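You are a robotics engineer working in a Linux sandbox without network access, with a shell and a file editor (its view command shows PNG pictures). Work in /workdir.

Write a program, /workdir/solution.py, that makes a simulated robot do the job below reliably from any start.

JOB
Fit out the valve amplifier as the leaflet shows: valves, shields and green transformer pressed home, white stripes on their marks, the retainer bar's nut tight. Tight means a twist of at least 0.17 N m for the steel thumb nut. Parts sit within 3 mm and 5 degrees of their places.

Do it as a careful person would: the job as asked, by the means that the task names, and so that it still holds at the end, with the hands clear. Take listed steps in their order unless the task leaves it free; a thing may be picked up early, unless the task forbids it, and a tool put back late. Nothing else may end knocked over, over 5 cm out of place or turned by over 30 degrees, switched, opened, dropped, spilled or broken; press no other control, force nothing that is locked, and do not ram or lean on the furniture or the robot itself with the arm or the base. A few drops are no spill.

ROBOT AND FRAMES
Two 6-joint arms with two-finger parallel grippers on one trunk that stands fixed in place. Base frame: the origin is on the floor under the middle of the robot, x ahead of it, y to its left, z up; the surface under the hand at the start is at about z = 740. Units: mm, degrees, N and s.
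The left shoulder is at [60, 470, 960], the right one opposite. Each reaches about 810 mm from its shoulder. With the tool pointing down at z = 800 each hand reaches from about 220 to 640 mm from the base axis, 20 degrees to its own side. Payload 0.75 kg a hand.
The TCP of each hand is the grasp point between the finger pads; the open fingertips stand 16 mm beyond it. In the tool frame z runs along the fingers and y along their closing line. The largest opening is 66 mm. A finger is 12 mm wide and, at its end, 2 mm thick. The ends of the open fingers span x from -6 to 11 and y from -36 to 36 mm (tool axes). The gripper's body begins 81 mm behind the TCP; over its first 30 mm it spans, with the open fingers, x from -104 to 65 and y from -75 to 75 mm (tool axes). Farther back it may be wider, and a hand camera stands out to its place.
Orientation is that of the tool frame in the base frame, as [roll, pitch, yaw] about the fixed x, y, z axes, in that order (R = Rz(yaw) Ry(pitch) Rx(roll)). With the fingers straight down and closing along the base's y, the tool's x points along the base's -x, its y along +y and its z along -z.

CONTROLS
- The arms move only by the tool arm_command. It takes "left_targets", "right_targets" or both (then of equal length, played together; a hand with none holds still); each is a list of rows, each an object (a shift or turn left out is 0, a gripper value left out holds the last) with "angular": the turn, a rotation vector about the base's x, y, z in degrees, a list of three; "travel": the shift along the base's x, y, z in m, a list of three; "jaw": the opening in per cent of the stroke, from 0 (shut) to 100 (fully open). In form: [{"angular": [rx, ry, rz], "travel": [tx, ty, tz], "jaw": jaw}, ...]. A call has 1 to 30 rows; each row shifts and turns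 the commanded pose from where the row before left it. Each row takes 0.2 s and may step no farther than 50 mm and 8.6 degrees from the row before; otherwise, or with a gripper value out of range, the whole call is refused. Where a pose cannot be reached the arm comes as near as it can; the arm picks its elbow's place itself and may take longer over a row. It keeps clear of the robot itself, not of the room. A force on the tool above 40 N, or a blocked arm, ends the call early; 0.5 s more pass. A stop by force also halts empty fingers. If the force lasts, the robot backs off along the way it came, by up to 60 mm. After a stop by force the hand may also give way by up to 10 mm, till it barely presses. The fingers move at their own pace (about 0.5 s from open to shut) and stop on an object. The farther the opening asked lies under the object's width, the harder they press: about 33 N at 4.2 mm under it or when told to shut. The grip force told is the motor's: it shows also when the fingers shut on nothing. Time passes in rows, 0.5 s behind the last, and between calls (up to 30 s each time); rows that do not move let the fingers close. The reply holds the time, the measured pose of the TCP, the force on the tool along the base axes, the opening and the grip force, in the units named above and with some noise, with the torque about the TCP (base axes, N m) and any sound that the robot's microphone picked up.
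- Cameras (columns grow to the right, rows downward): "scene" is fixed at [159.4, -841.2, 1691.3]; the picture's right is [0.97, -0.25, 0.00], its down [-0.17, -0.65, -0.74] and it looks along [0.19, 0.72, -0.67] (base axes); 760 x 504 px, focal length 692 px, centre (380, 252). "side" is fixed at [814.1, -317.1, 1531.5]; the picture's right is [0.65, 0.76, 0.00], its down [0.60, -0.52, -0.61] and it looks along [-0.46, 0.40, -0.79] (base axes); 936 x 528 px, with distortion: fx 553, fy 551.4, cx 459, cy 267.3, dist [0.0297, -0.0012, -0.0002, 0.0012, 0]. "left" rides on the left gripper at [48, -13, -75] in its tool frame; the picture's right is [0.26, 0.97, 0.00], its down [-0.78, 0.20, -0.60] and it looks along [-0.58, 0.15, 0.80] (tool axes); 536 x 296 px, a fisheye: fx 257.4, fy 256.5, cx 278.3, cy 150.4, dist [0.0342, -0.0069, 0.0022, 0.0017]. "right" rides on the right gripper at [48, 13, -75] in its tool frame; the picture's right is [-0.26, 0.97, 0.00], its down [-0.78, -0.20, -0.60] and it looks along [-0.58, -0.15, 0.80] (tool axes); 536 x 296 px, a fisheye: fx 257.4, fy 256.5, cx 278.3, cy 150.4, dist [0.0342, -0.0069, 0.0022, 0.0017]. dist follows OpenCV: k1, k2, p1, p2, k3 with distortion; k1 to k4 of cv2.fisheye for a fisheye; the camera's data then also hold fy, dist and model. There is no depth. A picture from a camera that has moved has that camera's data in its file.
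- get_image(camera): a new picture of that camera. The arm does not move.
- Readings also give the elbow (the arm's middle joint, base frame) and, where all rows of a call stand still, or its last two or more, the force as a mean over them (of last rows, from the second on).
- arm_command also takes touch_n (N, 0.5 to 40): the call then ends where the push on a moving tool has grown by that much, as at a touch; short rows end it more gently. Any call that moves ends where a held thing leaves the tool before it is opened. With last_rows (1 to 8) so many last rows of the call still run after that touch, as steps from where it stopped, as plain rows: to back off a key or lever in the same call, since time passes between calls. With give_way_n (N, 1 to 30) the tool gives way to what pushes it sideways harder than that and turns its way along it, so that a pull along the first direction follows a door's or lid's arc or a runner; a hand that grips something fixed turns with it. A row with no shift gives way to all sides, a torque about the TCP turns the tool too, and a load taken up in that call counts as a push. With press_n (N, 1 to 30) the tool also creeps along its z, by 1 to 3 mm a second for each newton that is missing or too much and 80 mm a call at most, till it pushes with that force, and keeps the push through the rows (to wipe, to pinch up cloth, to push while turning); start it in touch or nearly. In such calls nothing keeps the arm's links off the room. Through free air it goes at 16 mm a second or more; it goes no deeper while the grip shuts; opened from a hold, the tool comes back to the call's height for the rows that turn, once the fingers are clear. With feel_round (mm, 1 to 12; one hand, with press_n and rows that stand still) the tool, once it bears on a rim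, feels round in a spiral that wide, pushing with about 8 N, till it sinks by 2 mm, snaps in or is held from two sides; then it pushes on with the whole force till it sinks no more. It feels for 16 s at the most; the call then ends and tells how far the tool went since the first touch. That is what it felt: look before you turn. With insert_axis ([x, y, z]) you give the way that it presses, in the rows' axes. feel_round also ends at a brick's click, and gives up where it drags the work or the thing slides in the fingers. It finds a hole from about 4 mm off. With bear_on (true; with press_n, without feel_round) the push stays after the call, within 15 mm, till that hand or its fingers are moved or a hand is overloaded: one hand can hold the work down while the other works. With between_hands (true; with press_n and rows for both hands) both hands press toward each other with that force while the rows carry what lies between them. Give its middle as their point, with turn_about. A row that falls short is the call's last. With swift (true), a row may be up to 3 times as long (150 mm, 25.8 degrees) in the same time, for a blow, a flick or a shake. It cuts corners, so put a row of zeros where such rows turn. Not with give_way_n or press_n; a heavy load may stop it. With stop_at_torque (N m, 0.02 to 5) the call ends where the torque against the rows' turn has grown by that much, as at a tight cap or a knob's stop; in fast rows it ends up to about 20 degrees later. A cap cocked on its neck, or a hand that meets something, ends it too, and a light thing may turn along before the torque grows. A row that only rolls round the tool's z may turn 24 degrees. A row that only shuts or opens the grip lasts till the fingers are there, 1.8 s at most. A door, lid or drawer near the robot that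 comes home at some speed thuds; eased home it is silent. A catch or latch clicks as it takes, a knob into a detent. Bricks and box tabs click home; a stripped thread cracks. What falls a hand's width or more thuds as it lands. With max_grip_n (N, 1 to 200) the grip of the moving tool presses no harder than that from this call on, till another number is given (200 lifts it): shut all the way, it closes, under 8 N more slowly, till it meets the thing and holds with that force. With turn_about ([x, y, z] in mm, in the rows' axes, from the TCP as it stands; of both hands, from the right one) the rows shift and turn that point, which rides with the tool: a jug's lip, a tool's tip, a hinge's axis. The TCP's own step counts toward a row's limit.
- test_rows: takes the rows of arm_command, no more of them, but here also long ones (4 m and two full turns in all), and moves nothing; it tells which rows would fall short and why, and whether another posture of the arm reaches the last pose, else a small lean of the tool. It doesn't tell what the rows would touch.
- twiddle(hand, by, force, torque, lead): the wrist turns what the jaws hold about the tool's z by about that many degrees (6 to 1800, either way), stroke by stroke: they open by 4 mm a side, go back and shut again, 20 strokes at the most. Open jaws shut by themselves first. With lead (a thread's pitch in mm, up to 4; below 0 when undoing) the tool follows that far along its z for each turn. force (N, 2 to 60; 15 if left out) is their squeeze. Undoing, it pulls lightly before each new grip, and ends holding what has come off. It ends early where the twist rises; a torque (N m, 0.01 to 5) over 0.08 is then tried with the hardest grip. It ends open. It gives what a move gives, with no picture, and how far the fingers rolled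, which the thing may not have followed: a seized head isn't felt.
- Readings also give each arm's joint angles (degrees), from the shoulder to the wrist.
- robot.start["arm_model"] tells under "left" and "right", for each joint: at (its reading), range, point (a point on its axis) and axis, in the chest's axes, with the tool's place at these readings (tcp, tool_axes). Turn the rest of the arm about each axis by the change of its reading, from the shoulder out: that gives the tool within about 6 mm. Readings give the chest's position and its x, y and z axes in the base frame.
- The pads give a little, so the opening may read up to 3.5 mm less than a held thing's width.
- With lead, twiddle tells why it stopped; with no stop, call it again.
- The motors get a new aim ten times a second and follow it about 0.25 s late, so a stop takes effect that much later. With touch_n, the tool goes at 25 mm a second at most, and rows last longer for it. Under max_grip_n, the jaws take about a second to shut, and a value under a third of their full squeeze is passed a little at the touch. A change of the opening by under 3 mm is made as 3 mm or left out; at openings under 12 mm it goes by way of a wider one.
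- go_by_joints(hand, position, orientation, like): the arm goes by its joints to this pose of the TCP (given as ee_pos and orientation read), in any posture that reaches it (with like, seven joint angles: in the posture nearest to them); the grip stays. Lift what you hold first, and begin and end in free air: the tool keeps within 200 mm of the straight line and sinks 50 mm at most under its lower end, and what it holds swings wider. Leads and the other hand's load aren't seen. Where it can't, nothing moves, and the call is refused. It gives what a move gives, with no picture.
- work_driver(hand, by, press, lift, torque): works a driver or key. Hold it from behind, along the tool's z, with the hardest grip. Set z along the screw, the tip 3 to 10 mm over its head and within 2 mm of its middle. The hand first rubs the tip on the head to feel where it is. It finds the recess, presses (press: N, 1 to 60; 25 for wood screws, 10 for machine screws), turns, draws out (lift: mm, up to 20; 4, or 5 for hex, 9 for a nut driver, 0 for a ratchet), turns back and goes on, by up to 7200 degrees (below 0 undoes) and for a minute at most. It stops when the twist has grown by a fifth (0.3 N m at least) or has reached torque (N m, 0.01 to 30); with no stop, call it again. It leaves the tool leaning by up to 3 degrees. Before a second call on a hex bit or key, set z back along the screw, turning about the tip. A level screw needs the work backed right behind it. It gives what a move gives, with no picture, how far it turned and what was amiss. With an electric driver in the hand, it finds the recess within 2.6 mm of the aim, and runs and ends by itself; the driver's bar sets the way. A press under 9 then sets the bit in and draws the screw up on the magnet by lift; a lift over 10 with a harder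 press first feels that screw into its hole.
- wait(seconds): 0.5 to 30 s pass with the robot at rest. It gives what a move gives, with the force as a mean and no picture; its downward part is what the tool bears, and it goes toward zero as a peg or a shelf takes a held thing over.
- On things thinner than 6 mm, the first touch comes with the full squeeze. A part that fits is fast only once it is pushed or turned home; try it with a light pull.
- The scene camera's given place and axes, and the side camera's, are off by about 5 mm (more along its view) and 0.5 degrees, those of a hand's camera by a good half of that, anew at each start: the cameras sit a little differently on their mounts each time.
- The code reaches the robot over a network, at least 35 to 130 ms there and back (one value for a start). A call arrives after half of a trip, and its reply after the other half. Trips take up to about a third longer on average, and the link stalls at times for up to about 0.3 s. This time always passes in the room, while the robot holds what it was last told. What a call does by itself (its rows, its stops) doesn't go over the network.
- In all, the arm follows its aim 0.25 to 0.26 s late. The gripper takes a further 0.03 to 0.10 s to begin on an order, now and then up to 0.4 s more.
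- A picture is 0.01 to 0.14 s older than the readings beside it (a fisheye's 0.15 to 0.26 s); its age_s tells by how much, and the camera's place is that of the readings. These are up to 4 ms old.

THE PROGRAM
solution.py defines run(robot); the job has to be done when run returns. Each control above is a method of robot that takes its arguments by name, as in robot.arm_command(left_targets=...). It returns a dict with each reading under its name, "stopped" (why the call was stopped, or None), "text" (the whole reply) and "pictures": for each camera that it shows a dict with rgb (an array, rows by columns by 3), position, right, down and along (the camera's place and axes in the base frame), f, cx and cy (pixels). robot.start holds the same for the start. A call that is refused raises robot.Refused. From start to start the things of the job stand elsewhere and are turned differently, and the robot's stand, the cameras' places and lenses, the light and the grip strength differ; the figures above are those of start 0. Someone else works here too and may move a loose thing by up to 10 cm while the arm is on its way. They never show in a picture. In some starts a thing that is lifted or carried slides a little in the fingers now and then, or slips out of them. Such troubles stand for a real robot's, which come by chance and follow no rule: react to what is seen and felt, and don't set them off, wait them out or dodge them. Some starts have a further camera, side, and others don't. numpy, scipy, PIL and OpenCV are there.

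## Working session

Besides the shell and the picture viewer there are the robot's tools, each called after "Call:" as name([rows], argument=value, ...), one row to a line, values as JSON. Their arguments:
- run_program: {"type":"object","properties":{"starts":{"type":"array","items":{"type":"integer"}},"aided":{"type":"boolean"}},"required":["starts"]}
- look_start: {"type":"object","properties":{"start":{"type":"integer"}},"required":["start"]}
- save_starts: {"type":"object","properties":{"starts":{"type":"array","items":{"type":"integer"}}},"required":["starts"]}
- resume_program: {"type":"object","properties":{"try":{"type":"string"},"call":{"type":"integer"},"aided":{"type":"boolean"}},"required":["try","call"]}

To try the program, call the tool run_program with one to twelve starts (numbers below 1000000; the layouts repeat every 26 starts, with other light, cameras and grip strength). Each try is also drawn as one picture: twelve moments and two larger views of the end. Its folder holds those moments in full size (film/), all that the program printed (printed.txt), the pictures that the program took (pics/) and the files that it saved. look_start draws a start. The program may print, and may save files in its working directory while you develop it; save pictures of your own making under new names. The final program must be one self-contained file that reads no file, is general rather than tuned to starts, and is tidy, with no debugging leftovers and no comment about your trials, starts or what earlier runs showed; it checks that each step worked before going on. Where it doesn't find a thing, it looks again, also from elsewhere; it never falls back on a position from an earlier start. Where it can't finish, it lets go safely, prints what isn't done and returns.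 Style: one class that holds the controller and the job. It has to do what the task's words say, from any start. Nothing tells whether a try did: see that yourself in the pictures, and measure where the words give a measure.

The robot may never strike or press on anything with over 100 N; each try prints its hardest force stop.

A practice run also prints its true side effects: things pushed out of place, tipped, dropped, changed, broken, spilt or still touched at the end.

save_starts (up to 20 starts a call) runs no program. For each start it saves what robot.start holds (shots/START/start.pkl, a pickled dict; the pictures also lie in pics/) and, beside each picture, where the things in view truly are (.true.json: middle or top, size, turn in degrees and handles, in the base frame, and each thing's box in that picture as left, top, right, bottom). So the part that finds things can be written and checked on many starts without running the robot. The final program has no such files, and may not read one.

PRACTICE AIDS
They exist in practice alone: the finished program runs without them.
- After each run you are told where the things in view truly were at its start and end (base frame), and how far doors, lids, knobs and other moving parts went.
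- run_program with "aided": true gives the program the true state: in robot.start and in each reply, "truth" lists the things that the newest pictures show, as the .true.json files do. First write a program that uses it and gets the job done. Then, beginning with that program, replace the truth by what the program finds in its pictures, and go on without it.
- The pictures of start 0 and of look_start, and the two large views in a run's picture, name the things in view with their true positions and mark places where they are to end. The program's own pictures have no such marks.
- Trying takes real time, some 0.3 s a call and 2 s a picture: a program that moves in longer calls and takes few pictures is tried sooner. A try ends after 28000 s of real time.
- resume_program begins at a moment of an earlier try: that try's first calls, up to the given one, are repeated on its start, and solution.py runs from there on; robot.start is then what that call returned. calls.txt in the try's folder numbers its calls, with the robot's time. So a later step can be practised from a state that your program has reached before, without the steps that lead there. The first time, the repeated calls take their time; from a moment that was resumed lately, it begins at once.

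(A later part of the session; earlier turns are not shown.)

```bash
cd /workdir; cat src/70_handle.py
```

```text
    # ---------------------------------------------------------------- taking, holding and letting go

    def put_at(self, part, foot, frame):
        part.foot, part.frame, part.solid = foot, frame, self.solid_of(part.kind, foot, frame)

    @staticmethod
    def hand_for(part, foot, frame):
        """The tool pose that puts a held part at this pose."""
        axes = frame @ part.inside[1].T
        return foot - axes @ part.inside[0], axes

    def held_pose(self, arm, inside=None):
        place, axes = self.tool_pose(arm)
        foot, frame = inside or arm.holds.inside
        return place + axes @ foot, axes @ frame

    def hold_as(self, arm, foot, frame):
        """Notes where the held part is in the hand."""
        part, (place, axes) = arm.holds, self.tool_pose(arm)
        part.inside = ((foot - place) @ axes, axes.T @ frame)
        part.cloud = part.inside[0] + self.cloud_of(part.kind) @ part.inside[1].T

    def past_load(self, view):
        """The view with the held part blanked out."""
        mask = self.open_area(view)
        if view.arm.holds:
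            corners = self.project(view, view.arm.holds.cloud, self.mounted(view.arm, view.mount))
            hull = cv2.convexHull(np.rint(np.clip(corners, -2000, 2000)).astype(np.int32))
            cv2.polylines(cv2.fillConvexPoly(mask, hull, 0.0), [hull], True, 0.0, 9)
        return Record(**{**vars(view), "layers": {**view.layers, "open": mask}})

    def best_view(self, arm, places, axes, worth, points, solids):
        """Of some tool poses, the clear one that shows most of these points and is worth most besides."""
        view, camera = self.past_load(Record(**{**vars(arm.view), "gap": arm.gap})), self.mounted(arm)
        seen = self.sample(cv2.erode(view.layers["open"], np.ones((13, 13)), borderValue=0), self.project(view, (points - places[:, None]) @ axes, camera))
        joints, stretch = self.inverse(arm, places, axes)
        worth = worth - 9.0 * ((stretch > 599.0) | (joints[:, 4] < 9.0) | np.any((joints < JOINT_LOW) | (joints > JOINT_HIGH), axis=1))
        best = np.argsort(-np.minimum(seen.mean(1), 0.95) - worth)[:1500]
        eyes = np.repeat(places[best] + axes[best] @ camera[0], len(points), axis=0)
        seen[best] *= self.in_sight(eyes, np.tile(points, (len(best), 1)), solids).reshape(len(best), -1)
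        score = np.minimum(seen.mean(1), 0.95) + worth
        best = best[np.argsort(-score[best])[:200]]
        room = self.clearance(arm, places[best], axes[best], arm.gap, self.solids(arm.holds), arm.holds and arm.holds.cloud)
        score = score[best] - 0.05 * np.maximum(10.0 - room, 0.0) - 2.0 * (room < 3.0)
        best = best[score.argmax()]
        return Record(arm=arm, score=score.max(), joints=self.joints_for(arm, places[best], axes[best]))

    def vantage(self, arm, place, axes, points, solids, aside=0.0):
        """Joint angles near a tool pose, and no lower, from which the camera sees most of these points; `aside` asks for a view from the side."""
        ways = np.meshgrid(np.arange(-30.0, 151.0, 15.0), np.arange(-60.0, 61.0, 20.0), np.arange(0.0, 61.0, 20.0), np.arange(0.0, 37.0, 12.0))
        ways = np.stack(ways, -1).reshape(-1, 4)
        places, axes = place + ways[:, :3] @ spin(2, bearing(axes[:, 1]) + 90.0).T, axes @ spin(1, ways[:, 3])
        worth = aside * np.abs(ways[:, 1]) / (90.0 + np.abs(ways[:, 0])) - np.linalg.norm(ways * (1, 1, 1, 2.5), axis=1) / 500.0
        return self.best_view(arm, places, axes, worth, points, solids).joints

    def lookout(self, part):
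        """The best view, for either free hand, of the side of a part on which its stripe is thought to be."""
        ways = np.meshgrid(np.arange(-75.0, 76.0, 15.0), np.arange(33.0, 70.0, 9.0), (130.0, 165.0, 200.0), np.arange(0.0, 360.0, 22.5), np.arange(-15.0, 61.0, 15.0))
        turn, rise, far, heading, lean = (way.ravel() for way in ways)
        stripe, solids, views = np.outer(STRIPES[part.kind][0][1], UP) + (17.0, 0.0, 0.0), self.solids(part), []
        points = part.foot + np.vstack([stripe, stripe, rings((24.0, 30.0), (24.0, 60.0))[::8], rings((45.0, 12.0))[::8]]) @ part.frame.T
        eyes, axes = part.foot + 35.0 * UP + far[:, None] * (part.frame @ spin(2, turn) @ spin(1, -rise))[..., 0], attitude(heading, lean)
        worth = 0.5 * np.cos(np.radians(turn)) - far / 700.0 - np.abs(lean - 20.0) / 600.0 - rise / 300.0
        for arm in (arm for arm in self.arms.values() if not arm.holds):
            places = eyes - axes @ self.mounted(arm)[0]
            cramped = self.room(np.stack([eyes, places, places - 110.0 * axes[..., 2], places - HAND * axes[..., 2]]), self.solids()).min(0) < 22.0
            views.append(self.best_view(arm, places, axes, worth - cramped - np.linalg.norm(eyes - self.spot(arm), axis=1) / 3000.0, points, solids))
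        return max(views, key=lambda view: view.score)

    def confirm(self, part, views, steps):
        """Corrects the pose of a loose part by close views; tells whether it shows there."""
        solids, lying, depth = self.solids(part), self.lies(part), 2.0 if len(views) > 1 else 0.5
        perch = min((0.0, 12.0, DECK - TABLE), key=lambda height: abs(TABLE + height - part.foot[2]))
        level = SHAPES[part.kind].radius - TELLTALES[part.kind][0] * part.frame[2, 2] if lying else perch
        spread = (4, 4, depth, 2, 2, 6) if lying else (5, 5, depth, 0.5, 0.5, 5 if part.kind == "bar" else 0.01)
        fit = self.refine(views, part.kind, np.append(part.foot[:2], TABLE + level), part.frame, 1.5, steps, spread, solids[solids[:, 6] > TABLE + 20.0], part.sense)
        part.score = fit.score
        if part.score > 0.45:
            part.sense = fit.sense
            self.put_at(part, fit.foot, fit.frame)
        return part.score > 0.45

    def forget(self, part, place):
        self.parts = [other for other in self.parts if other is not part]
        self.lost.append(place)

    def locate(self, part, views):
        """Corrects the pose of a part that is about to be taken; a seated one goes with the amplifier."""
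        axis = part.frame[:, 2]
        if part.seat:
            self.sight_again(views)
            amp = views[0].arm.amp
            self.put_at(part, np.append(self.on_amp(*part.seat, DECK, amp)[:2], part.foot[2]), amp[1] @ spin(2, bearing(amp[1].T @ part.frame[:, 0])))
        elif not self.confirm(part, views, 5 if len(views) == 1 else 3) and len(views) == 1:
            self.forget(part, part.foot)
            raise Trouble(f"a {NAMES[part.kind]} is not where it was")
        elif axis @ part.frame[:, 2] < 0.0:
            raise Trouble(f"a {NAMES[part.kind]} lies the other way round")

    def take(self, move):
        """Finds a part again from close by and grips it."""
        part, arm, move.part.merit = move.part, move.arm, move.merit
        part.inside = part.planned = ((part.foot - move.place) @ move.axes, move.axes.T @ part.frame)
        self.set_jaw(arm, self.opening_for(arm, part, move.place, move.axes, move.spare), 1)
        points = part.foot + self.cloud_of(part.kind) @ part.frame.T
        self.travel(arm, self.vantage(arm, np.append(move.place[:2], part.solid[6] + 28.0), move.axes, points, self.solids(part), 0.3), rest=2)
        views, arm.amp = [self.look(arm)], self.amp
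        self.locate(part, views)
        self.reach_for(arm, part)
        views.append(self.look(arm))
        self.locate(part, views)
        self.read_stripe(part, views)
        self.clasp(arm, part)
        self.pops = []

    def lift(self, arm):
        """Lifts the held part off whatever it stands on or in."""
        part = arm.holds
        height = self.tool_pose(arm)[0][2] + (70.0 if part.seat and part.kind == "shield" else 35.0)
        part.seat = None
        self.move(arm, *self.raised(arm, arm.joints, height, 602.0), 10.0, rest=1)
        part.home, part.others, self.pops = None, None, []
        self.inspect(arm)

    def come_down(self, arm, point, place, axes, height, target):
        """Brings the hand down to a tool pose from this height, steering a point of it."""
        above = self.raised(arm, self.joints_for(arm, place, axes), height, 602.0)[0]
        self.travel(arm, self.joints_for(arm, above, axes), rest=1)
        self.settle(arm, point, above + axes @ point, 2.0, 8.0)
        if not self.lower(arm, point, place + axes @ point, axes):
            raise Trouble(f"the fingers met something over {target}")
        self.settle(arm, point, place + axes @ point, 1.5, 2.5)

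    def reach_for(self, arm, part):
        """Brings the open fingers down on both sides of a part."""
        pad = np.array([PAD[0], 0.0, self.depth_for(part)])
        self.come_down(arm, pad, *self.hand_for(part, part.foot, part.frame), part.solid[6] + 28.0, f"a {NAMES[part.kind]}")

    def clasp(self, arm, part):
        """Shuts the fingers on a part, which they bring into the middle and square to themselves; softly where it may swing or slide far."""
        place, axes = self.hand_for(part, part.foot, part.frame)
        self.settle(arm, PAD, place + axes @ PAD)
        if self.lies(part) or abs(part.inside[0][1]) > 8.0:
            self.send(arm, [], jaw=0.0, rest=8, max_grip_n=4.0)
            self.send(arm, [], jaw=0.0, rest=4, max_grip_n=200.0)
        else:
            self.set_jaw(arm, 0.0)
        if abs(arm.gap - 2.0 * SHAPES[part.kind].radius + 1.0) > 3.5:
            if arm.gap < 5.0:
                self.forget(part, part.foot)
            self.set_jaw(arm, 2.0 * SHAPES[part.kind].radius + OPENING + 3.0)
            raise Trouble(f"the fingers did not close on the {NAMES[part.kind]}")
        place, axes = self.tool_pose(arm)
        across = axes[:, 1] @ part.frame * ((0, 1, 0) if part.kind == "bar" else (1, 1, 0))
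        normal, pad = np.cross(part.frame @ unit(across), axes[:, 1]), place + axes @ (PAD[0], 0.0, self.depth_for(part))
        turn = twist(np.degrees(np.arcsin(min(np.linalg.norm(normal), 1.0))) * unit(normal))
        foot = pad + turn @ (part.foot - pad)
        arm.holds = part
        self.hold_as(arm, foot - ((foot - place) @ axes[:, 1]) * axes[:, 1], turn @ part.frame)
        part.gripped, part.doubt = part.inside, np.hypot(part.doubt, 1.0)

    def inspect(self, arm, carried=True):
        """Looks at the held part and corrects how it sits in the fingers, also after a slip."""
        part, view = arm.holds, self.look(arm)
        if arm.gap < 2.0 * SHAPES[part.kind].radius - 9.0:
            arm.holds = None
            self.forget(part, view.tool[0])
            raise Trouble(f"the {NAMES[part.kind]} slipped out of the fingers")
        foot, frame = self.held_pose(arm, part.gripped)
        basis = np.column_stack([np.cross(view.tool[1][:, 1], frame[:, 2]), view.tool[1][:, 1], frame[:, 2]])
        pad = view.tool[0] + view.tool[1] @ PAD
        spread = (1.0, 1.0, 1.5, 1.5, 3.0, 1.5) if part.kind == "bar" else (0.5, 1.5, 1.5, 1.5, 0.3, 0.01)
        fit = self.fit([view], part.kind, foot, frame, spread, (5, 3, 2), (pad - foot) @ frame, None, basis)
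        if carried:
            slips = np.stack(np.meshgrid(np.arange(-6.0, 6.1, 1.5), np.arange(-15.0, 6.1, 1.5), np.arange(-18.0, 18.1, 3.0)), -1).reshape(-1, 3)
            turns = basis @ spin(1, slips[:, 2]) @ basis.T
            feet, frames = pad + turns @ (foot - pad) + slips[:, :2] @ basis[:, ::2].T, turns @ frame
            size = np.linalg.norm(slips * (4.0, 1.0, 0.5 if part.kind == "bar" else 2.5), axis=1)
            best = np.argmax(self.match([view], part.kind, feet, frames, 1.5, ()) - 0.008 * size)
            slid = self.fit([view], part.kind, feet[best], frames[best], spread, (5, 3, 2), (pad - foot) @ frame, None, basis)
            if slid.share > max(fit.share + 0.125, 0.5) and slid.score > fit.score + 0.2:
                self.hold_as(arm, slid.foot, slid.frame)
                part.gripped, fit = part.inside, slid
        if fit.share > 0.4:
            self.hold_as(arm, fit.foot, fit.frame)
        self.put_at(part, *self.held_pose(arm))
        return view

    def read_stripe(self, part, views):
        """Turns a keyed part's first axis toward its stripe as the views show it, or else toward the side that was seen least."""
        if part.kind not in STRIPES:
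            return
        total, weight = self.stripe_signs(views, part.kind, part.foot, part.frame, self.solids(part))
        score = ndimage.gaussian_filter1d(total / (weight + 0.5), 2.0, mode="wrap")
        near = score.argmax() + np.arange(-10, 11)
        part.looked = part.looked + ndimage.minimum_filter1d(weight, 21, mode="wrap")
        if score.max() > 0.04 and weight[near % 360].min() > 0.3:
            angle = wrap(np.average(near, weights=np.maximum(score[near % 360] - 0.5 * score.max(), 0.0)))
            eye = (views[-1].place - part.foot) @ part.frame
            doubt = np.hypot(0.9, 5.0 * np.sin(np.radians(bearing(eye) - angle))) + 3.0 * (len(views) > 2)
            if abs(angle) < 12.0 + 3.0 * doubt * (part.doubt < FAIR < 2.0 * doubt):
                angle, doubt = angle / (1.0 + (doubt / part.doubt) ** 2), min(doubt, part.doubt)
            elif part.doubt < FAIR and part.looked[0] < 0.3:
                return
            part.looked, part.doubt = np.zeros(360), doubt
        elif part.doubt >= GUESS or part.doubt > SURE and part.looked[0] > 1.5:
            angle = np.argmax(ndimage.gaussian_filter1d(np.exp(-2.0 * part.looked), 30.0, mode="wrap"))
            part.looked, part.doubt = np.roll(part.looked, -angle), GUESS
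        else:
            return
        turn = spin(2, angle)
        part.frame = part.frame @ turn
        part.inside, part.gripped = ((foot, frame @ turn) for foot, frame in (part.inside, part.gripped))

    def view_stripe(self, part):
        """Reads the stripe of a standing part with a free hand, if one can get a view of it; gives the hand."""
        view = self.lookout(part)
        arm, arm.amp = view.arm, self.amp
        if view.score > 0.0:
            self.travel(arm, view.joints, rest=3)
            views = [self.look(arm)]
            self.locate(part, views)
            if part.seat:
                fit = self.fit(views, part.kind, part.foot, part.frame, (2.0, 2.0, 1.5, 1.0, 1.0, 0.01), (4, 2, 2), TELLTALES[part.kind][0], self.solids(part))
                self.put_at(part, fit.foot, fit.frame)
            self.read_stripe(part, views)
        return arm

    def seek_stripe(self, part):
        """Looks for the stripe of a keyed part from up to three sides, as long as that tells anything new."""
        for _ in range(3):
            before = part.frame
            if part.doubt < SURE or self.lies(part):
                return
            self.view_stripe(part)
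            if part.frame[:, 0] @ before[:, 0] > 0.95:
                return

    def best_turn(self, arm, foot, frame, free=True):
        """Axes for the held part at a place that suit the hand: any turn of `frame`, the nearer the better for a stripe."""
        part = arm.holds
        turns = np.arange(-180.0, 180.0, 180.0 if part.kind == "bar" else TURN_STEP)
        frames = frame @ spin(2, turns)
        places, axes = self.hand_for(part, foot, frames)
        merit = self.rate(arm, part.kind, foot, frame, places, axes, self.solids(part))
        if part.kind in TURNED and not free:
            merit = self.with_leeway(merit, np.abs(turns) + part.doubt)
        if part.kind in STRIPES:
            merit = merit - 0.012 * np.abs(turns)
        return frames[merit.argmax()], merit.max()

    def opening_for(self, arm, part, place, axes, spare=0.0):
        """How wide the fingers may open round a part at this tool pose, each with this much to spare."""
        gaps, solids = np.minimum(2.0 * (SHAPES[part.kind].radius + spare) + np.arange(8.0, 25.0, 2.0), STROKE), self.solids(part)
        rooms = [self.room(place + self.finger_cloud(gap) @ axes.T, solids).min() for gap in gaps]
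        return gaps[np.argmax(np.minimum(rooms, (gaps - gaps[0]) / 2.0 + 4.0) + 0.01 * gaps)]

    def release(self, arm):
        """Opens the fingers without a jerk and lifts them clear of the part."""
        part = arm.holds
        self.relax(arm, 0.8)
        self.set_jaw(arm, self.opening_for(arm, part, *self.tool_pose(arm)), 2)
        arm.holds = None
        self.rise(arm, part.solid[6] + 30.0)

    def rise(self, arm, height):
        self.move(arm, *self.raised(arm, arm.joints, height, 602.0), 10.0)

    def set_down(self, arm, spot, frame):
        """Puts the held part on the bench."""
        part = arm.holds
        unread = part.kind in STRIPES and part.doubt > FAIR and frame[2, 2] > 0.7
        frame = self.best_turn(arm, spot, spin(2, 180.0) if unread else frame)[0]
        self.travel(arm, self.joints_for(arm, *self.hand_for(part, spot + 22.0 * UP, frame)), rest=2)
        self.inspect(arm)
        self.move(arm, *self.hand_for(part, spot + 7.0 * UP, frame), 6.0, rest=2)
        left = self.touch_down(arm, part.inside[0], spot - 12.0 * UP)
        if left < 2.0:
            self.near = max(self.near, spot[0] + 35.0)
            raise Trouble("the bench does not reach this far")
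        if left > 20.5:
            self.fixtures.append(np.array([*spot[:2], 0.0, 0.0, 0.0, 10.0, TABLE + 5.0]))
            self.lost.append(spot)
            raise self.held_up(arm)
        foot = self.held_pose(arm)[0]
        self.put_at(part, np.append(foot[:2], np.clip(foot[2], spot[2] - 3.0, spot[2] + 3.0)), frame)
        part.moves, part.tried, part.doubt = part.moves + 1, [], np.hypot(part.doubt, 2.0)
        self.release(arm)

    def put_away(self, arm):
        """Puts the held part on the free spot that suits the hand best."""
        part = arm.holds
        poses = [pose for spot in self.free_spots(part, 8) for lying in {False, self.lies(part)} for pose in self.resting_poses(part, spot, lying)]
        if not poses:
            raise Trouble("there is no free spot on the bench")
        self.set_down(arm, *max(poses, key=lambda pose: self.best_turn(arm, *pose)[1] + 6.0 * pose[1][2, 2]))
```

```bash
cd /workdir; cat src/60_grasp.py src/50_plan.py
```

```text
    # ---------------------------------------------------------------- choosing grips

    @staticmethod
    def solid_of(kind, foot, frame):
        shape = SHAPES[kind]
        middle = foot + frame[:, 2] * shape.height / 2
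        if kind == "bar":
            return np.array([*middle[:2], bearing(frame[:, 0]), BAR_HALF, shape.radius, 0.0, middle[2] + 4 + BAR_HALF * abs(frame[2, 0])])
        slant = np.hypot(*frame[:2, 2])
        top = middle[2] + abs(frame[2, 2]) * shape.height / 2 + slant * shape.radius
        return np.array([*middle[:2], bearing(frame[:, 2]), slant * max(shape.height - 1.4 * shape.radius, 0.0) / 2, 0.0, shape.radius, top])

    @staticmethod
    def cloud_of(kind):
        """Points on a part's surface in its own frame."""
        shape = SHAPES[kind]
        if kind == "bar":
            return np.array([(x, y, 0.0) for x in np.linspace(-BAR_HALF, BAR_HALF, 9) for y in (-shape.radius, 0.0, shape.radius)])
        return np.vstack([shape.radius * compass(np.arange(0.0, 360.0, 45.0)) + z * UP for z in np.linspace(0.0, shape.height, 5)])

    def rate(self, arm, kind, foot, frame, places, axes, solids, spare=0.0):
        """How well tool poses suit for holding a part where it stands: mm of free room, less some drawbacks."""
        joints, stretch = self.inverse(arm, places, axes)
        stretch = np.maximum(stretch, self.inverse(arm, places + 60.0 * UP, axes)[1] - 4.0)
        usable = (stretch < 599.0) & (joints[..., 4] > 9.0) & (axes[..., 2, 2] < -0.2) & (np.abs(axes[..., 2, 1]) < 0.7)
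        joints = joints - arm.error[:6]
        usable &= np.all((joints > JOINT_LOW) & (joints < JOINT_HIGH), axis=-1)
        merit, gap = np.full(usable.shape, -99.0), 2.0 * (SHAPES[kind].radius + spare) + OPENING
        if usable.any():
            room = self.clearance(arm, places[usable], axes[usable], gap, solids)
            body, fingers = (places[usable][:, None] + cloud @ np.swapaxes(axes[usable], -1, -2) for cloud in (self.body, self.finger_cloud(gap)))
            room = np.minimum(room, self.distance(body, [self.solid_of(kind, foot, frame)]).min(-1) - 3.0)
            room = np.minimum(room, 3.0 * self.distance(fingers, self.amp_solids()[1:3]).min(-1) - 8.0)
            merit[usable] = np.minimum(room, 9.0 + 0.1 * room)
        merit -= 0.1 * np.maximum(stretch - 570.0, 0.0) + 0.3 * np.maximum(joints[..., 1] - 62.0, 0.0) + 0.1 * np.maximum(28.0 - joints[..., 4], 0.0)
        return merit - 0.01 * np.maximum(np.abs(joints[..., 5]) - 90.0, 0.0) - 6.0 * np.abs(axes[..., 2, 1])

    def grip_tables(self, kind, foot, frame, solids, depth=None, across=0.0, skew=0.0, tilt=0.0):
        """For each arm the tool poses round a part, by grip, lean and turn, and how well each one suits; they may be off its middle or askew."""
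        shape = SHAPES[kind]
        spare = abs(across) + shape.radius * abs(skew) / 35.0
        turned = frame @ spin(2, np.arange(0.0, 360.0, 180.0 if kind == "bar" else TURN_STEP))
        spots = np.array([(along, 0.0, height) for along, height in shape.grips])
        axes = np.broadcast_to(spin(2, skew) @ turned @ attitude(0.0, LEANS + tilt)[:, None], (len(spots), len(LEANS), len(turned), 3, 3))
        places = foot + np.einsum("tij,gj->gti", turned, spots)[:, None] - axes @ (PAD[0], across, depth or shape.depth)
        unseen = np.maximum((spots[:, 2:] - 5.0) * np.sin(np.radians(LEANS)) - 34.0, 0.0)
        drawback = (np.interp(LEANS, (-90.0, -60.0, -5.0, 15.0, 40.0, 75.0), (3.0, 4.0, 0.4, 0.0, 0.5, 2.6)) + 0.12 * unseen + 0.5 * np.arange(len(spots))[:, None])[..., None]
        return [Record(arm=arm, places=places, axes=axes, spare=np.full(places.shape[:-1], spare),
                       merit=self.rate(arm, kind, foot, frame, places, axes, solids, spare) - drawback) for arm in self.arms.values()]

    @staticmethod
    def lies(part):
        return part.frame[2, 2] < 0.7

    def depth_for(self, part):
        """How far along the fingers a part is taken: a thin one that lies needs the very tips."""
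        return 10.5 if part.kind == "small" and self.lies(part) else SHAPES[part.kind].depth

    def odd_grips(self, part, solids):
        """More tables for a tight spot: one finger may sweep a standing part to the middle, and both may swing a lying one square."""
        if part.kind in OFF_CENTRE and not self.lies(part):
            for sign, turn, tilt in product((-1.0, 1.0), TURN_STEP * np.arange(3) / 3, (0.0, 2.5)):
                yield self.grip_tables(part.kind, part.foot, part.frame @ spin(2, turn), solids, None, sign * OFF_CENTRE[part.kind], 0.0, tilt)
        elif self.lies(part):
            body = self.cloud_of(part.kind) @ part.frame.T - MIDDLES[part.kind] * part.frame[:, 2]
            for skew in SKEWS / SHAPES[part.kind].radius:
                if self.distance(part.foot + MIDDLES[part.kind] * part.frame[:, 2] + body @ spin(2, skew).T, solids).min() > 0.0:
                    yield self.grip_tables(part.kind, part.foot, part.frame, solids, self.depth_for(part), 0.0, skew)

    def tables_of(self, part, solids=None):
        """The grips on a part where it is; those that were tried in vain count less."""
        solids = self.solids(part) if solids is None else solids
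        tables = self.grip_tables(part.kind, part.foot, part.frame, solids, self.depth_for(part))
        for others in self.odd_grips(part, solids) if not part.seat and max(table.merit.max() for table in tables) < 0.0 else ():
            for table, other in zip(tables, others):
                better = other.merit > table.merit + 1.0
                table.axes, table.places = np.where(better[..., None, None], other.axes, table.axes), np.where(better[..., None], other.places, table.places)
                table.spare, table.merit = np.where(better, other.spare, table.spare), np.where(better, other.merit, table.merit)
        for table in tables:
            for arm, axes in part.tried:
                table.merit -= 2.0 * (arm is table.arm) * (np.sum(table.axes * axes, axis=(-1, -2)) > 2.8)
        return tables

    @staticmethod
    def with_leeway(merit, turn=90.0):
        """The merit of poses from which the hand also has to go this far round the part."""
        near, far = (ndimage.minimum_filter1d(np.maximum(merit, floor), size, mode="wrap") for floor, size in ((-6.0, 5), (0.0, 11)))
        return merit - np.clip(np.abs(turn) / 25.0, 0.3, 1.0) * np.maximum(merit - 0.75 * near - 0.25 * far - 1.0, 0.0)

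    def best_move(self, part, sources, targets, doubt=None):
        """The best grip with which one hand can both take a part and put it; one that is then turned has a `doubt` about its stripe."""
        moves, turns = [], np.arange(0.0, 360.0, TURN_STEP)
        turns = np.abs(wrap(turns[:, None] - turns)) * (part.kind in STRIPES)
        for source, target in zip(sources, targets):
            taking, putting = source.merit[..., None], target.merit[..., None, :]
            putting = putting if doubt is None else self.with_leeway(putting, turns + doubt)
            merit = 0.9 * np.minimum(taking, putting) + 0.1 * np.maximum(taking, putting) - (0.0 if doubt is None else 0.012 * turns)
            index = np.unravel_index(merit.argmax(), merit.shape)
            moves.append(Record(part=part, merit=merit[index], putting=target.merit[index[:2] + index[3:]], arm=source.arm,
                                place=source.places[index[:3]], axes=source.axes[index[:3]], spare=source.spare[index[:3]], aside=None))
        return max(moves, key=lambda move: move.merit)

    def grip_in_place(self, part):
        tables = self.tables_of(part)
        for table in tables if part.kind in TURNED else ():
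            table.merit = self.with_leeway(table.merit, part.doubt + 10.0)
        return self.best_move(part, tables, tables)

    def free_spots(self, part, count, shunned=()):
        """Some places on the bench, apart from each other, that are clear and easy to reach."""
        cells = self.grid(np.arange(self.near, 560.0, 10.0), self.middle + np.arange(-190.0, 191.0, 10.0), TABLE).reshape(-1, 3)
        size, ample = SHAPES[part.kind].radius, 80.0 if part.kind == "bar" else 45.0
        room = np.minimum(self.distance(cells + 5.0 * UP, [*self.solids(), *shunned]), self.beside(cells + 12.0 * UP)) - size
        far = np.max([np.linalg.norm((cells - arm.shoulder)[:, :2], axis=1) for arm in self.arms.values()], axis=0)
        score, spots = np.where(room > 14.0, np.minimum(room, ample) - 0.12 * np.maximum(far - 560.0, 0.0), -np.inf), []
        while len(spots) < count and np.isfinite(score.max()):
            spots.append(cells[score.argmax()])
            score[np.linalg.norm(cells - spots[-1], axis=1) < 70.0] = -np.inf
        return spots

    def resting_poses(self, part, spot, lying=False):
        """The ways in which a part has room to stand or lie on a spot of the bench; a stripe had best point as it will at home."""
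        shape, solids = SHAPES[part.kind], self.solids(part)
        if lying:
            poses = [(spot + shape.radius * UP - shape.height / 2 * frame[:, 2], frame) for frame in spin(2, np.arange(0.0, 360.0, 45.0)) @ spin(1, 90.0)]
        else:
            poses = [(spot, frame) for frame in self.home_pose(part.kind, POST)[1] @ spin(2, np.arange(0.0, 180.0 if part.kind == "bar" else 1.0, 30.0))]
        return [(foot, frame) for foot, frame in poses if self.room(foot + self.cloud_of(part.kind) @ frame.T + 3.0 * UP, solids).min() > 7.0]

    def move_aside(self, part, sources, targets=None, more=(), shunned=()):
        """The best move of a part to a free spot from which it can go on; one that cannot be stood up yet is laid down better."""
        solids, depth, best = np.vstack([self.solids(part), *more]), self.depth_for(part), Record(part=part, merit=-99.0, aside=None)
        spots, upright = self.free_spots(part, 6, shunned), []
        for lying in (False, True):
            if lying and (best.merit > 2.0 or not self.lies(part)):
                break
            across = np.where(np.abs(np.abs(LEANS) - 90.0) < 12.0, 0.5, -99.0)[:, None]
            goals = [Record(merit=np.maximum(np.max([table.merit for table in tables], axis=0), across)) for tables in zip(*upright)] if lying else targets
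            for pose in (pose for spot in spots for pose in self.resting_poses(part, spot, lying)):
                arrivals = self.grip_tables(part.kind, *pose, solids, depth)
                tables = self.grip_tables(part.kind, *pose, solids) if self.lies(part) and not lying else arrivals
                move = self.best_move(part, sources, arrivals)
                onward = self.best_move(part, tables, goals or tables, TURNED.get(part.kind) if targets and not lying else None).merit
                move.merit, move.aside = 0.9 * min(move.merit, onward) + 0.1 * max(move.merit, onward) - lying, pose
                best = max(best, move, key=lambda move: move.merit)
                upright += [] if lying else [arrivals]
        return best

    def home_pose(self, kind, spot, amp=None):
        """Foot and axes of a part at home, its stripe along the first axis."""
        amp = amp or self.amp
        return self.on_amp(*spot, SHAPES[kind].home, amp), amp[1] @ spin(2, -90.0 * (kind in STRIPES))

    def home_solid(self, kind, spot):
        return self.solid_of(kind, *self.home_pose(kind, spot))

    def in_order(self, steps, before=()):
        """Sorts steps so that each leaves the hands room for the later ones."""
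        def ease(step):
            solids = np.vstack([self.amp_solids(), *(self.home_solid(*other) for other in [*before, *steps] if other != step)])
            merits = [table.merit for table in self.grip_tables(step[0], *self.home_pose(*step), solids)]
            return max((self.with_leeway(merit) if step[0] in TURNED else merit).max() for merit in merits)

        steps, order = list(steps), []
        while steps:
            order.insert(0, max(steps, key=ease))
            steps.remove(order[0])
        return order

    def loose(self, kind=None):
        return [part for part in self.parts if part.seat is None and kind in (None, part.kind)]

    def move_toward(self, part, spot, sources):
        """The best move of a part to its place, or to a spot on the way where it gets a better grip."""
        pose, solids = self.home_pose(part.kind, spot), self.solids(part)
        move = self.best_move(part, sources, self.grip_tables(part.kind, *pose, solids, self.depth_for(part)), part.doubt if part.kind in TURNED else None)
        if move.merit < 5.0 and part.moves < 4:
            aside = self.move_aside(part, sources, self.grip_tables(part.kind, *pose, solids))
            move = aside if aside.merit > move.merit + (1.5 if move.putting > 2.0 else 0.5) else move
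        return move

    def make_room(self, move, plan, seen=()):
        """A move, or first that of a loose part that is in its way; `plan` gives the move from a part's grips."""
        part = move.part
        others = [other for other in self.loose() if not any(other is known for known in (part, *seen))]
        blockers = [other for other in others if np.hypot(*(other.foot - part.foot)[:2]) < 15.0 and other.foot[2] > part.foot[2] + 5.0]
        shunned, least = [], -99.0
        if not blockers and move.merit < 2.0:
            free = plan(self.tables_of(part, self.solids(part, *others)))
            if free.merit > move.merit + 1.5:
                hand = free.place + np.vstack([self.finger_cloud(2.0 * SHAPES[part.kind].radius + OPENING), self.body]) @ free.axes.T
                blockers, least = [other for other in self.by_distance(hand, others, 14.0) if other.moves < 3], max(move.merit, -6.0)
                shunned = [(*(free.place - 70.0 * free.axes[:, 2])[:2], 0.0, 0.0, 0.0, 75.0, DECK)]
        for other in blockers:
            def away(sources, other=other):
                return self.move_aside(other, sources, shunned=shunned)

            first = away(self.tables_of(other))
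            first = first if seen else self.make_room(first, away, [part])
            if first.merit > least:
                return first
        return move

    def rescue(self, part, filled):
        """The move aside of a part that would be hard to get at once a place is filled, if that helps."""
        fixed = self.solids(*self.loose())
        later = max(table.merit.max() for table in self.tables_of(part, np.vstack([fixed, filled])))
        if later > 4.0 or later > max(table.merit.max() for table in self.tables_of(part, fixed)) - 0.3:
            return None

        def away(sources):
            return self.move_aside(part, sources, more=[filled])

        move = self.make_room(away(self.tables_of(part)), away)
        return move if move.merit > max(later - 2.0, -6.0) else None

    def next_move(self, kind, spot):
        """What to carry next toward filling a place: the part itself, or something that has to be set aside first."""
        for part in self.parts:
            if part.kind == kind and part.seat == spot:
                shield = self.cover_of(part)
                return self.move_aside(shield, self.tables_of(shield)) if shield else self.grip_in_place(part)
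        if not self.loose(kind):
            raise Trouble("it is not to be seen")
        options = [self.move_toward(part, spot, self.tables_of(part)) for part in self.loose(kind)]
        best = max(options, key=lambda move: min(move.merit, 6.0) + 0.01 * move.part.foot[0] - 1.5 * bool(move.aside) - 0.7 * move.part.misses)
        move = self.make_room(best, lambda sources: self.move_toward(best.part, spot, sources))
        others = [part for part in self.loose() if part is not move.part and part.moves < 2 and not move.aside]
        return next(filter(None, (self.rescue(part, self.home_solid(kind, spot)) for part in others)), move)

    # ---------------------------------------------------------------- keeping clear

    @staticmethod
    def finger_cloud(gap):
        """Points on the outline of both fingers in the tool frame."""
        points = []
        for z in (16, 11, 5, -2, -10, -19, -28, -37, -46, -56, -66):
            x0, x1, y0, y1 = (np.interp(-z, -FINGER_SECTIONS[:, 0], column) for column in FINGER_SECTIONS.T[1:])
            points += [(x, gap / 2 + y, z) for x in np.linspace(x0, x1, int((x1 - x0) / 11) + 2) for y in (y0, y1)]
        return np.vstack([points, np.array(points) * (1, -1, 1)])

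    @staticmethod
    def body_cloud():
        """Points on the faces of the hand's body in the tool frame."""
        points = []
        for low, high in zip(HAND_BOXES[:, ::2], HAND_BOXES[:, 1::2]):
            grid = np.stack(np.meshgrid(*(np.linspace(a, b, int((b - a) / 21) + 2) for a, b in zip(low, high))), -1).reshape(-1, 3)
            points.append(grid[np.any((grid == low) | (grid == high), axis=1)])
        return np.vstack(points)

    def solids(self, *without):
        """All that stands on the bench, as rows for `distance`."""
        rows = [part.solid for part in self.parts if not any(part is other for other in without)]
        return np.vstack([self.amp_solids(), *self.fixtures, *rows])

    def room(self, points, solids):
        """Free room round each point: to the solids, the bench, the beam before it and the leaflets behind it."""
        behind = (self.back + 0.4 * (points[..., 2] - TABLE) - points[..., 0]) / 1.08
        beam = np.maximum(points[..., 0] - BEAM_FRONT, points[..., 2] - BEAM_TOP)
        room = np.minimum(np.minimum(points[..., 2] - TABLE + 6.0, np.minimum(behind, beam)), np.minimum(self.beside(points), 40.0))
        low = points[..., 2] < solids[:, 6].max() + 40.0
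        if low.any():
            spots = points[low]
            gaps = np.maximum(np.maximum(spots[:, :2].min(0) - solids[:, :2], solids[:, :2] - spots[:, :2].max(0)), 0.0)
            near = np.linalg.norm(gaps, axis=1) - np.hypot(solids[:, 3], solids[:, 4]) - solids[:, 5] < 40.0
            room[low] = np.minimum(room[low], self.distance(spots, solids[near]))
        return room

    def clearance(self, arm, places, axes, gap, solids, load=None):
        """Least free room of the fingers, a load, the hand and the forearm at each of these poses."""
        fingers = self.finger_cloud(gap)
        cloud = np.vstack([fingers, np.zeros((0, 3)) if load is None else load, self.body])
        margins = np.where(np.arange(len(cloud)) < len(cloud) - len(self.body), 0.0, 6.0)
        room = self.room((places[..., None, :] + cloud @ np.swapaxes(axes, -1, -2)).astype(np.float32), solids) - margins
        wrist = places - axes[..., 2] * HAND
        forearm = wrist[..., None, :] + unit(arm.shoulder + 330.0 * UP - wrist)[..., None, :] * np.array([[20.0], [50.0], [85.0]])
        return np.minimum(np.minimum(room.min(-1), self.room(forearm - 32.0 * UP, solids).min(-1) - 15.0), self.post_room(places, axes) - 4.0)

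    def post_room(self, places, axes):
        """From the hand's body to the post, which is thin enough to pass between the points of its cloud."""
        points = (self.on_amp(*POST, POST_TOP - 4.0) - np.arange(0.0, 100.0, 16.0)[:, None] * UP - places[..., None, :]) @ axes
        outside = np.maximum(HAND_BOXES[:, ::2] - points[..., None, :], points[..., None, :] - HAND_BOXES[:, 1::2])
        return np.min(np.linalg.norm(np.maximum(outside, 0.0), axis=-1) + np.minimum(outside.max(-1), 0.0), axis=(-1, -2)) - 5.0

    def path_clearance(self, arm, path):
        """Clearance along a path of joint angles, with what the hand holds."""
        path = np.array([arm.joints, *path])
        fine = [a + (b - a) * share for a, b in zip(path, path[1:]) for share in (0.34, 0.67, 1.0)]
        places, axes = (np.array(column) for column in zip(*(self.tool_pose(arm, joints) for joints in [path[0], *fine])))
        return self.clearance(arm, places, axes, arm.gap, self.solids(arm.holds), arm.holds and arm.holds.cloud)

    def raised(self, arm, joints, height, stretch=580.0):
        """The same attitude with the tool no lower than this, drawn toward the shoulder as far as the reach asks."""
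        place, axes = self.tool_pose(arm, joints)
        place = place + UP * max(height - place[2], 0.0)
        stretch = max(stretch, self.inverse(arm, *self.tool_pose(arm, joints))[1] + 0.5)
        while self.inverse(arm, place, axes)[1] > stretch:
            place = place + 2.0 * unit((arm.shoulder - place) * (1, 1, 0))
        return place, axes

    def travel(self, arm, goal, rest=0):
        """Goes to these joint angles by the lowest way that keeps clear."""
        for other in self.arms.values():
            if other is not arm and -other.sign * self.tool_pose(other)[0][1] < 400.0:
                self.retire(other)
        best = (-np.inf, None)
        for height in (0.0, 860.0, 900.0, 935.0, 970.0, 1010.0, 1050.0):
            rise = self.straight(arm, *self.raised(arm, arm.joints, height), 30.0)
            fall = self.straight(arm, *self.raised(arm, goal, height), 30.0, goal)[::-1] + [goal]
            path = rise + self.swing(arm, fall[0], rise[-1]) + fall[1:]
            path = [joints for before, joints in zip([arm.joints] + path, path) if np.abs(joints - before).max() > 1e-3] or [goal]
            room = self.path_clearance(arm, path)
            steps = np.arange(len(room))
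            wanted = np.minimum(np.minimum(room[0] - 1.0 + 0.6 * steps, room[-1] - 1.0 + 0.6 * steps[::-1]), 16.0)
            best = max(best, (np.min(room - wanted), path), key=lambda entry: entry[0])
            if best[0] >= 0.0:
                break
        if best[0] < -10.0:
            raise Trouble(f"the {arm.side} arm finds no free way")
        self.follow(arm, best[1], rest=rest)

    def retire(self, arm):
        self.move(arm, *self.raised(arm, arm.joints, 1000.0), 35.0)
        self.park(arm)
```

```bash
cd /workdir; cmp solution.py solution_069.py && echo "solution.py == solution_069.py"; grep -rIl "minutes left" --include=*.txt --include=*.md --include=*.log --include=*.json runs/069* runs/070* . 2>/dev/null | head -5; ls runs/070* | head -40
```

```text
solution.py == solution_069.py
runs/070_start104:
calls.txt
film
film.png
pics
printed.txt
solution.py

runs/070_start111:
calls.txt
film
film.png
pics
printed.txt
solution.py

runs/070_start114:
calls.txt
film
film.png
laid.pkl
pics
printed.txt
seen.pkl
solution.py

runs/070_start117:
calls.txt
film
film.png
pics
printed.txt
solution.py
```

Call:
save_starts(starts=[0])

```text
shots/0: start.pkl, pics/000_scene.true.json, pics/000_right.true.json, pics/000_left.true.json, pics/000_side.true.json
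```

```bash
cd /workdir; cmp solution.py runs/069_start139/solution.py && echo "same file as in run 069"; python3 -c "import ast;t=ast.parse(open('solution.py').read());print([n.name for n in t.body if isinstance(n,ast.ClassDef)], t.body[-1].name)"; grep -nE "\bopen\(|pickle|truth|/workdir" solution.py; for d in runs/069_start*; do echo "$d: $(grep -E 'fitted out|Not fitted' $d/printed.txt | tail -1)"; done
```

```text
same file as in run 069
['Trouble', 'Fitter'] run
runs/069_start110: The amplifier is fitted out.
runs/069_start129: The amplifier is fitted out.
runs/069_start130: The amplifier is fitted out.
runs/069_start131: The amplifier is fitted out.
runs/069_start132: The amplifier is fitted out.
runs/069_start133: The amplifier is fitted out.
runs/069_start134: The amplifier is fitted out.
runs/069_start135: The amplifier is fitted out.
runs/069_start136: The amplifier is fitted out.
runs/069_start137: The amplifier is fitted out.
runs/069_start138: Not fitted: 1 thumb nut.
runs/069_start139: The amplifier is fitted out.
```

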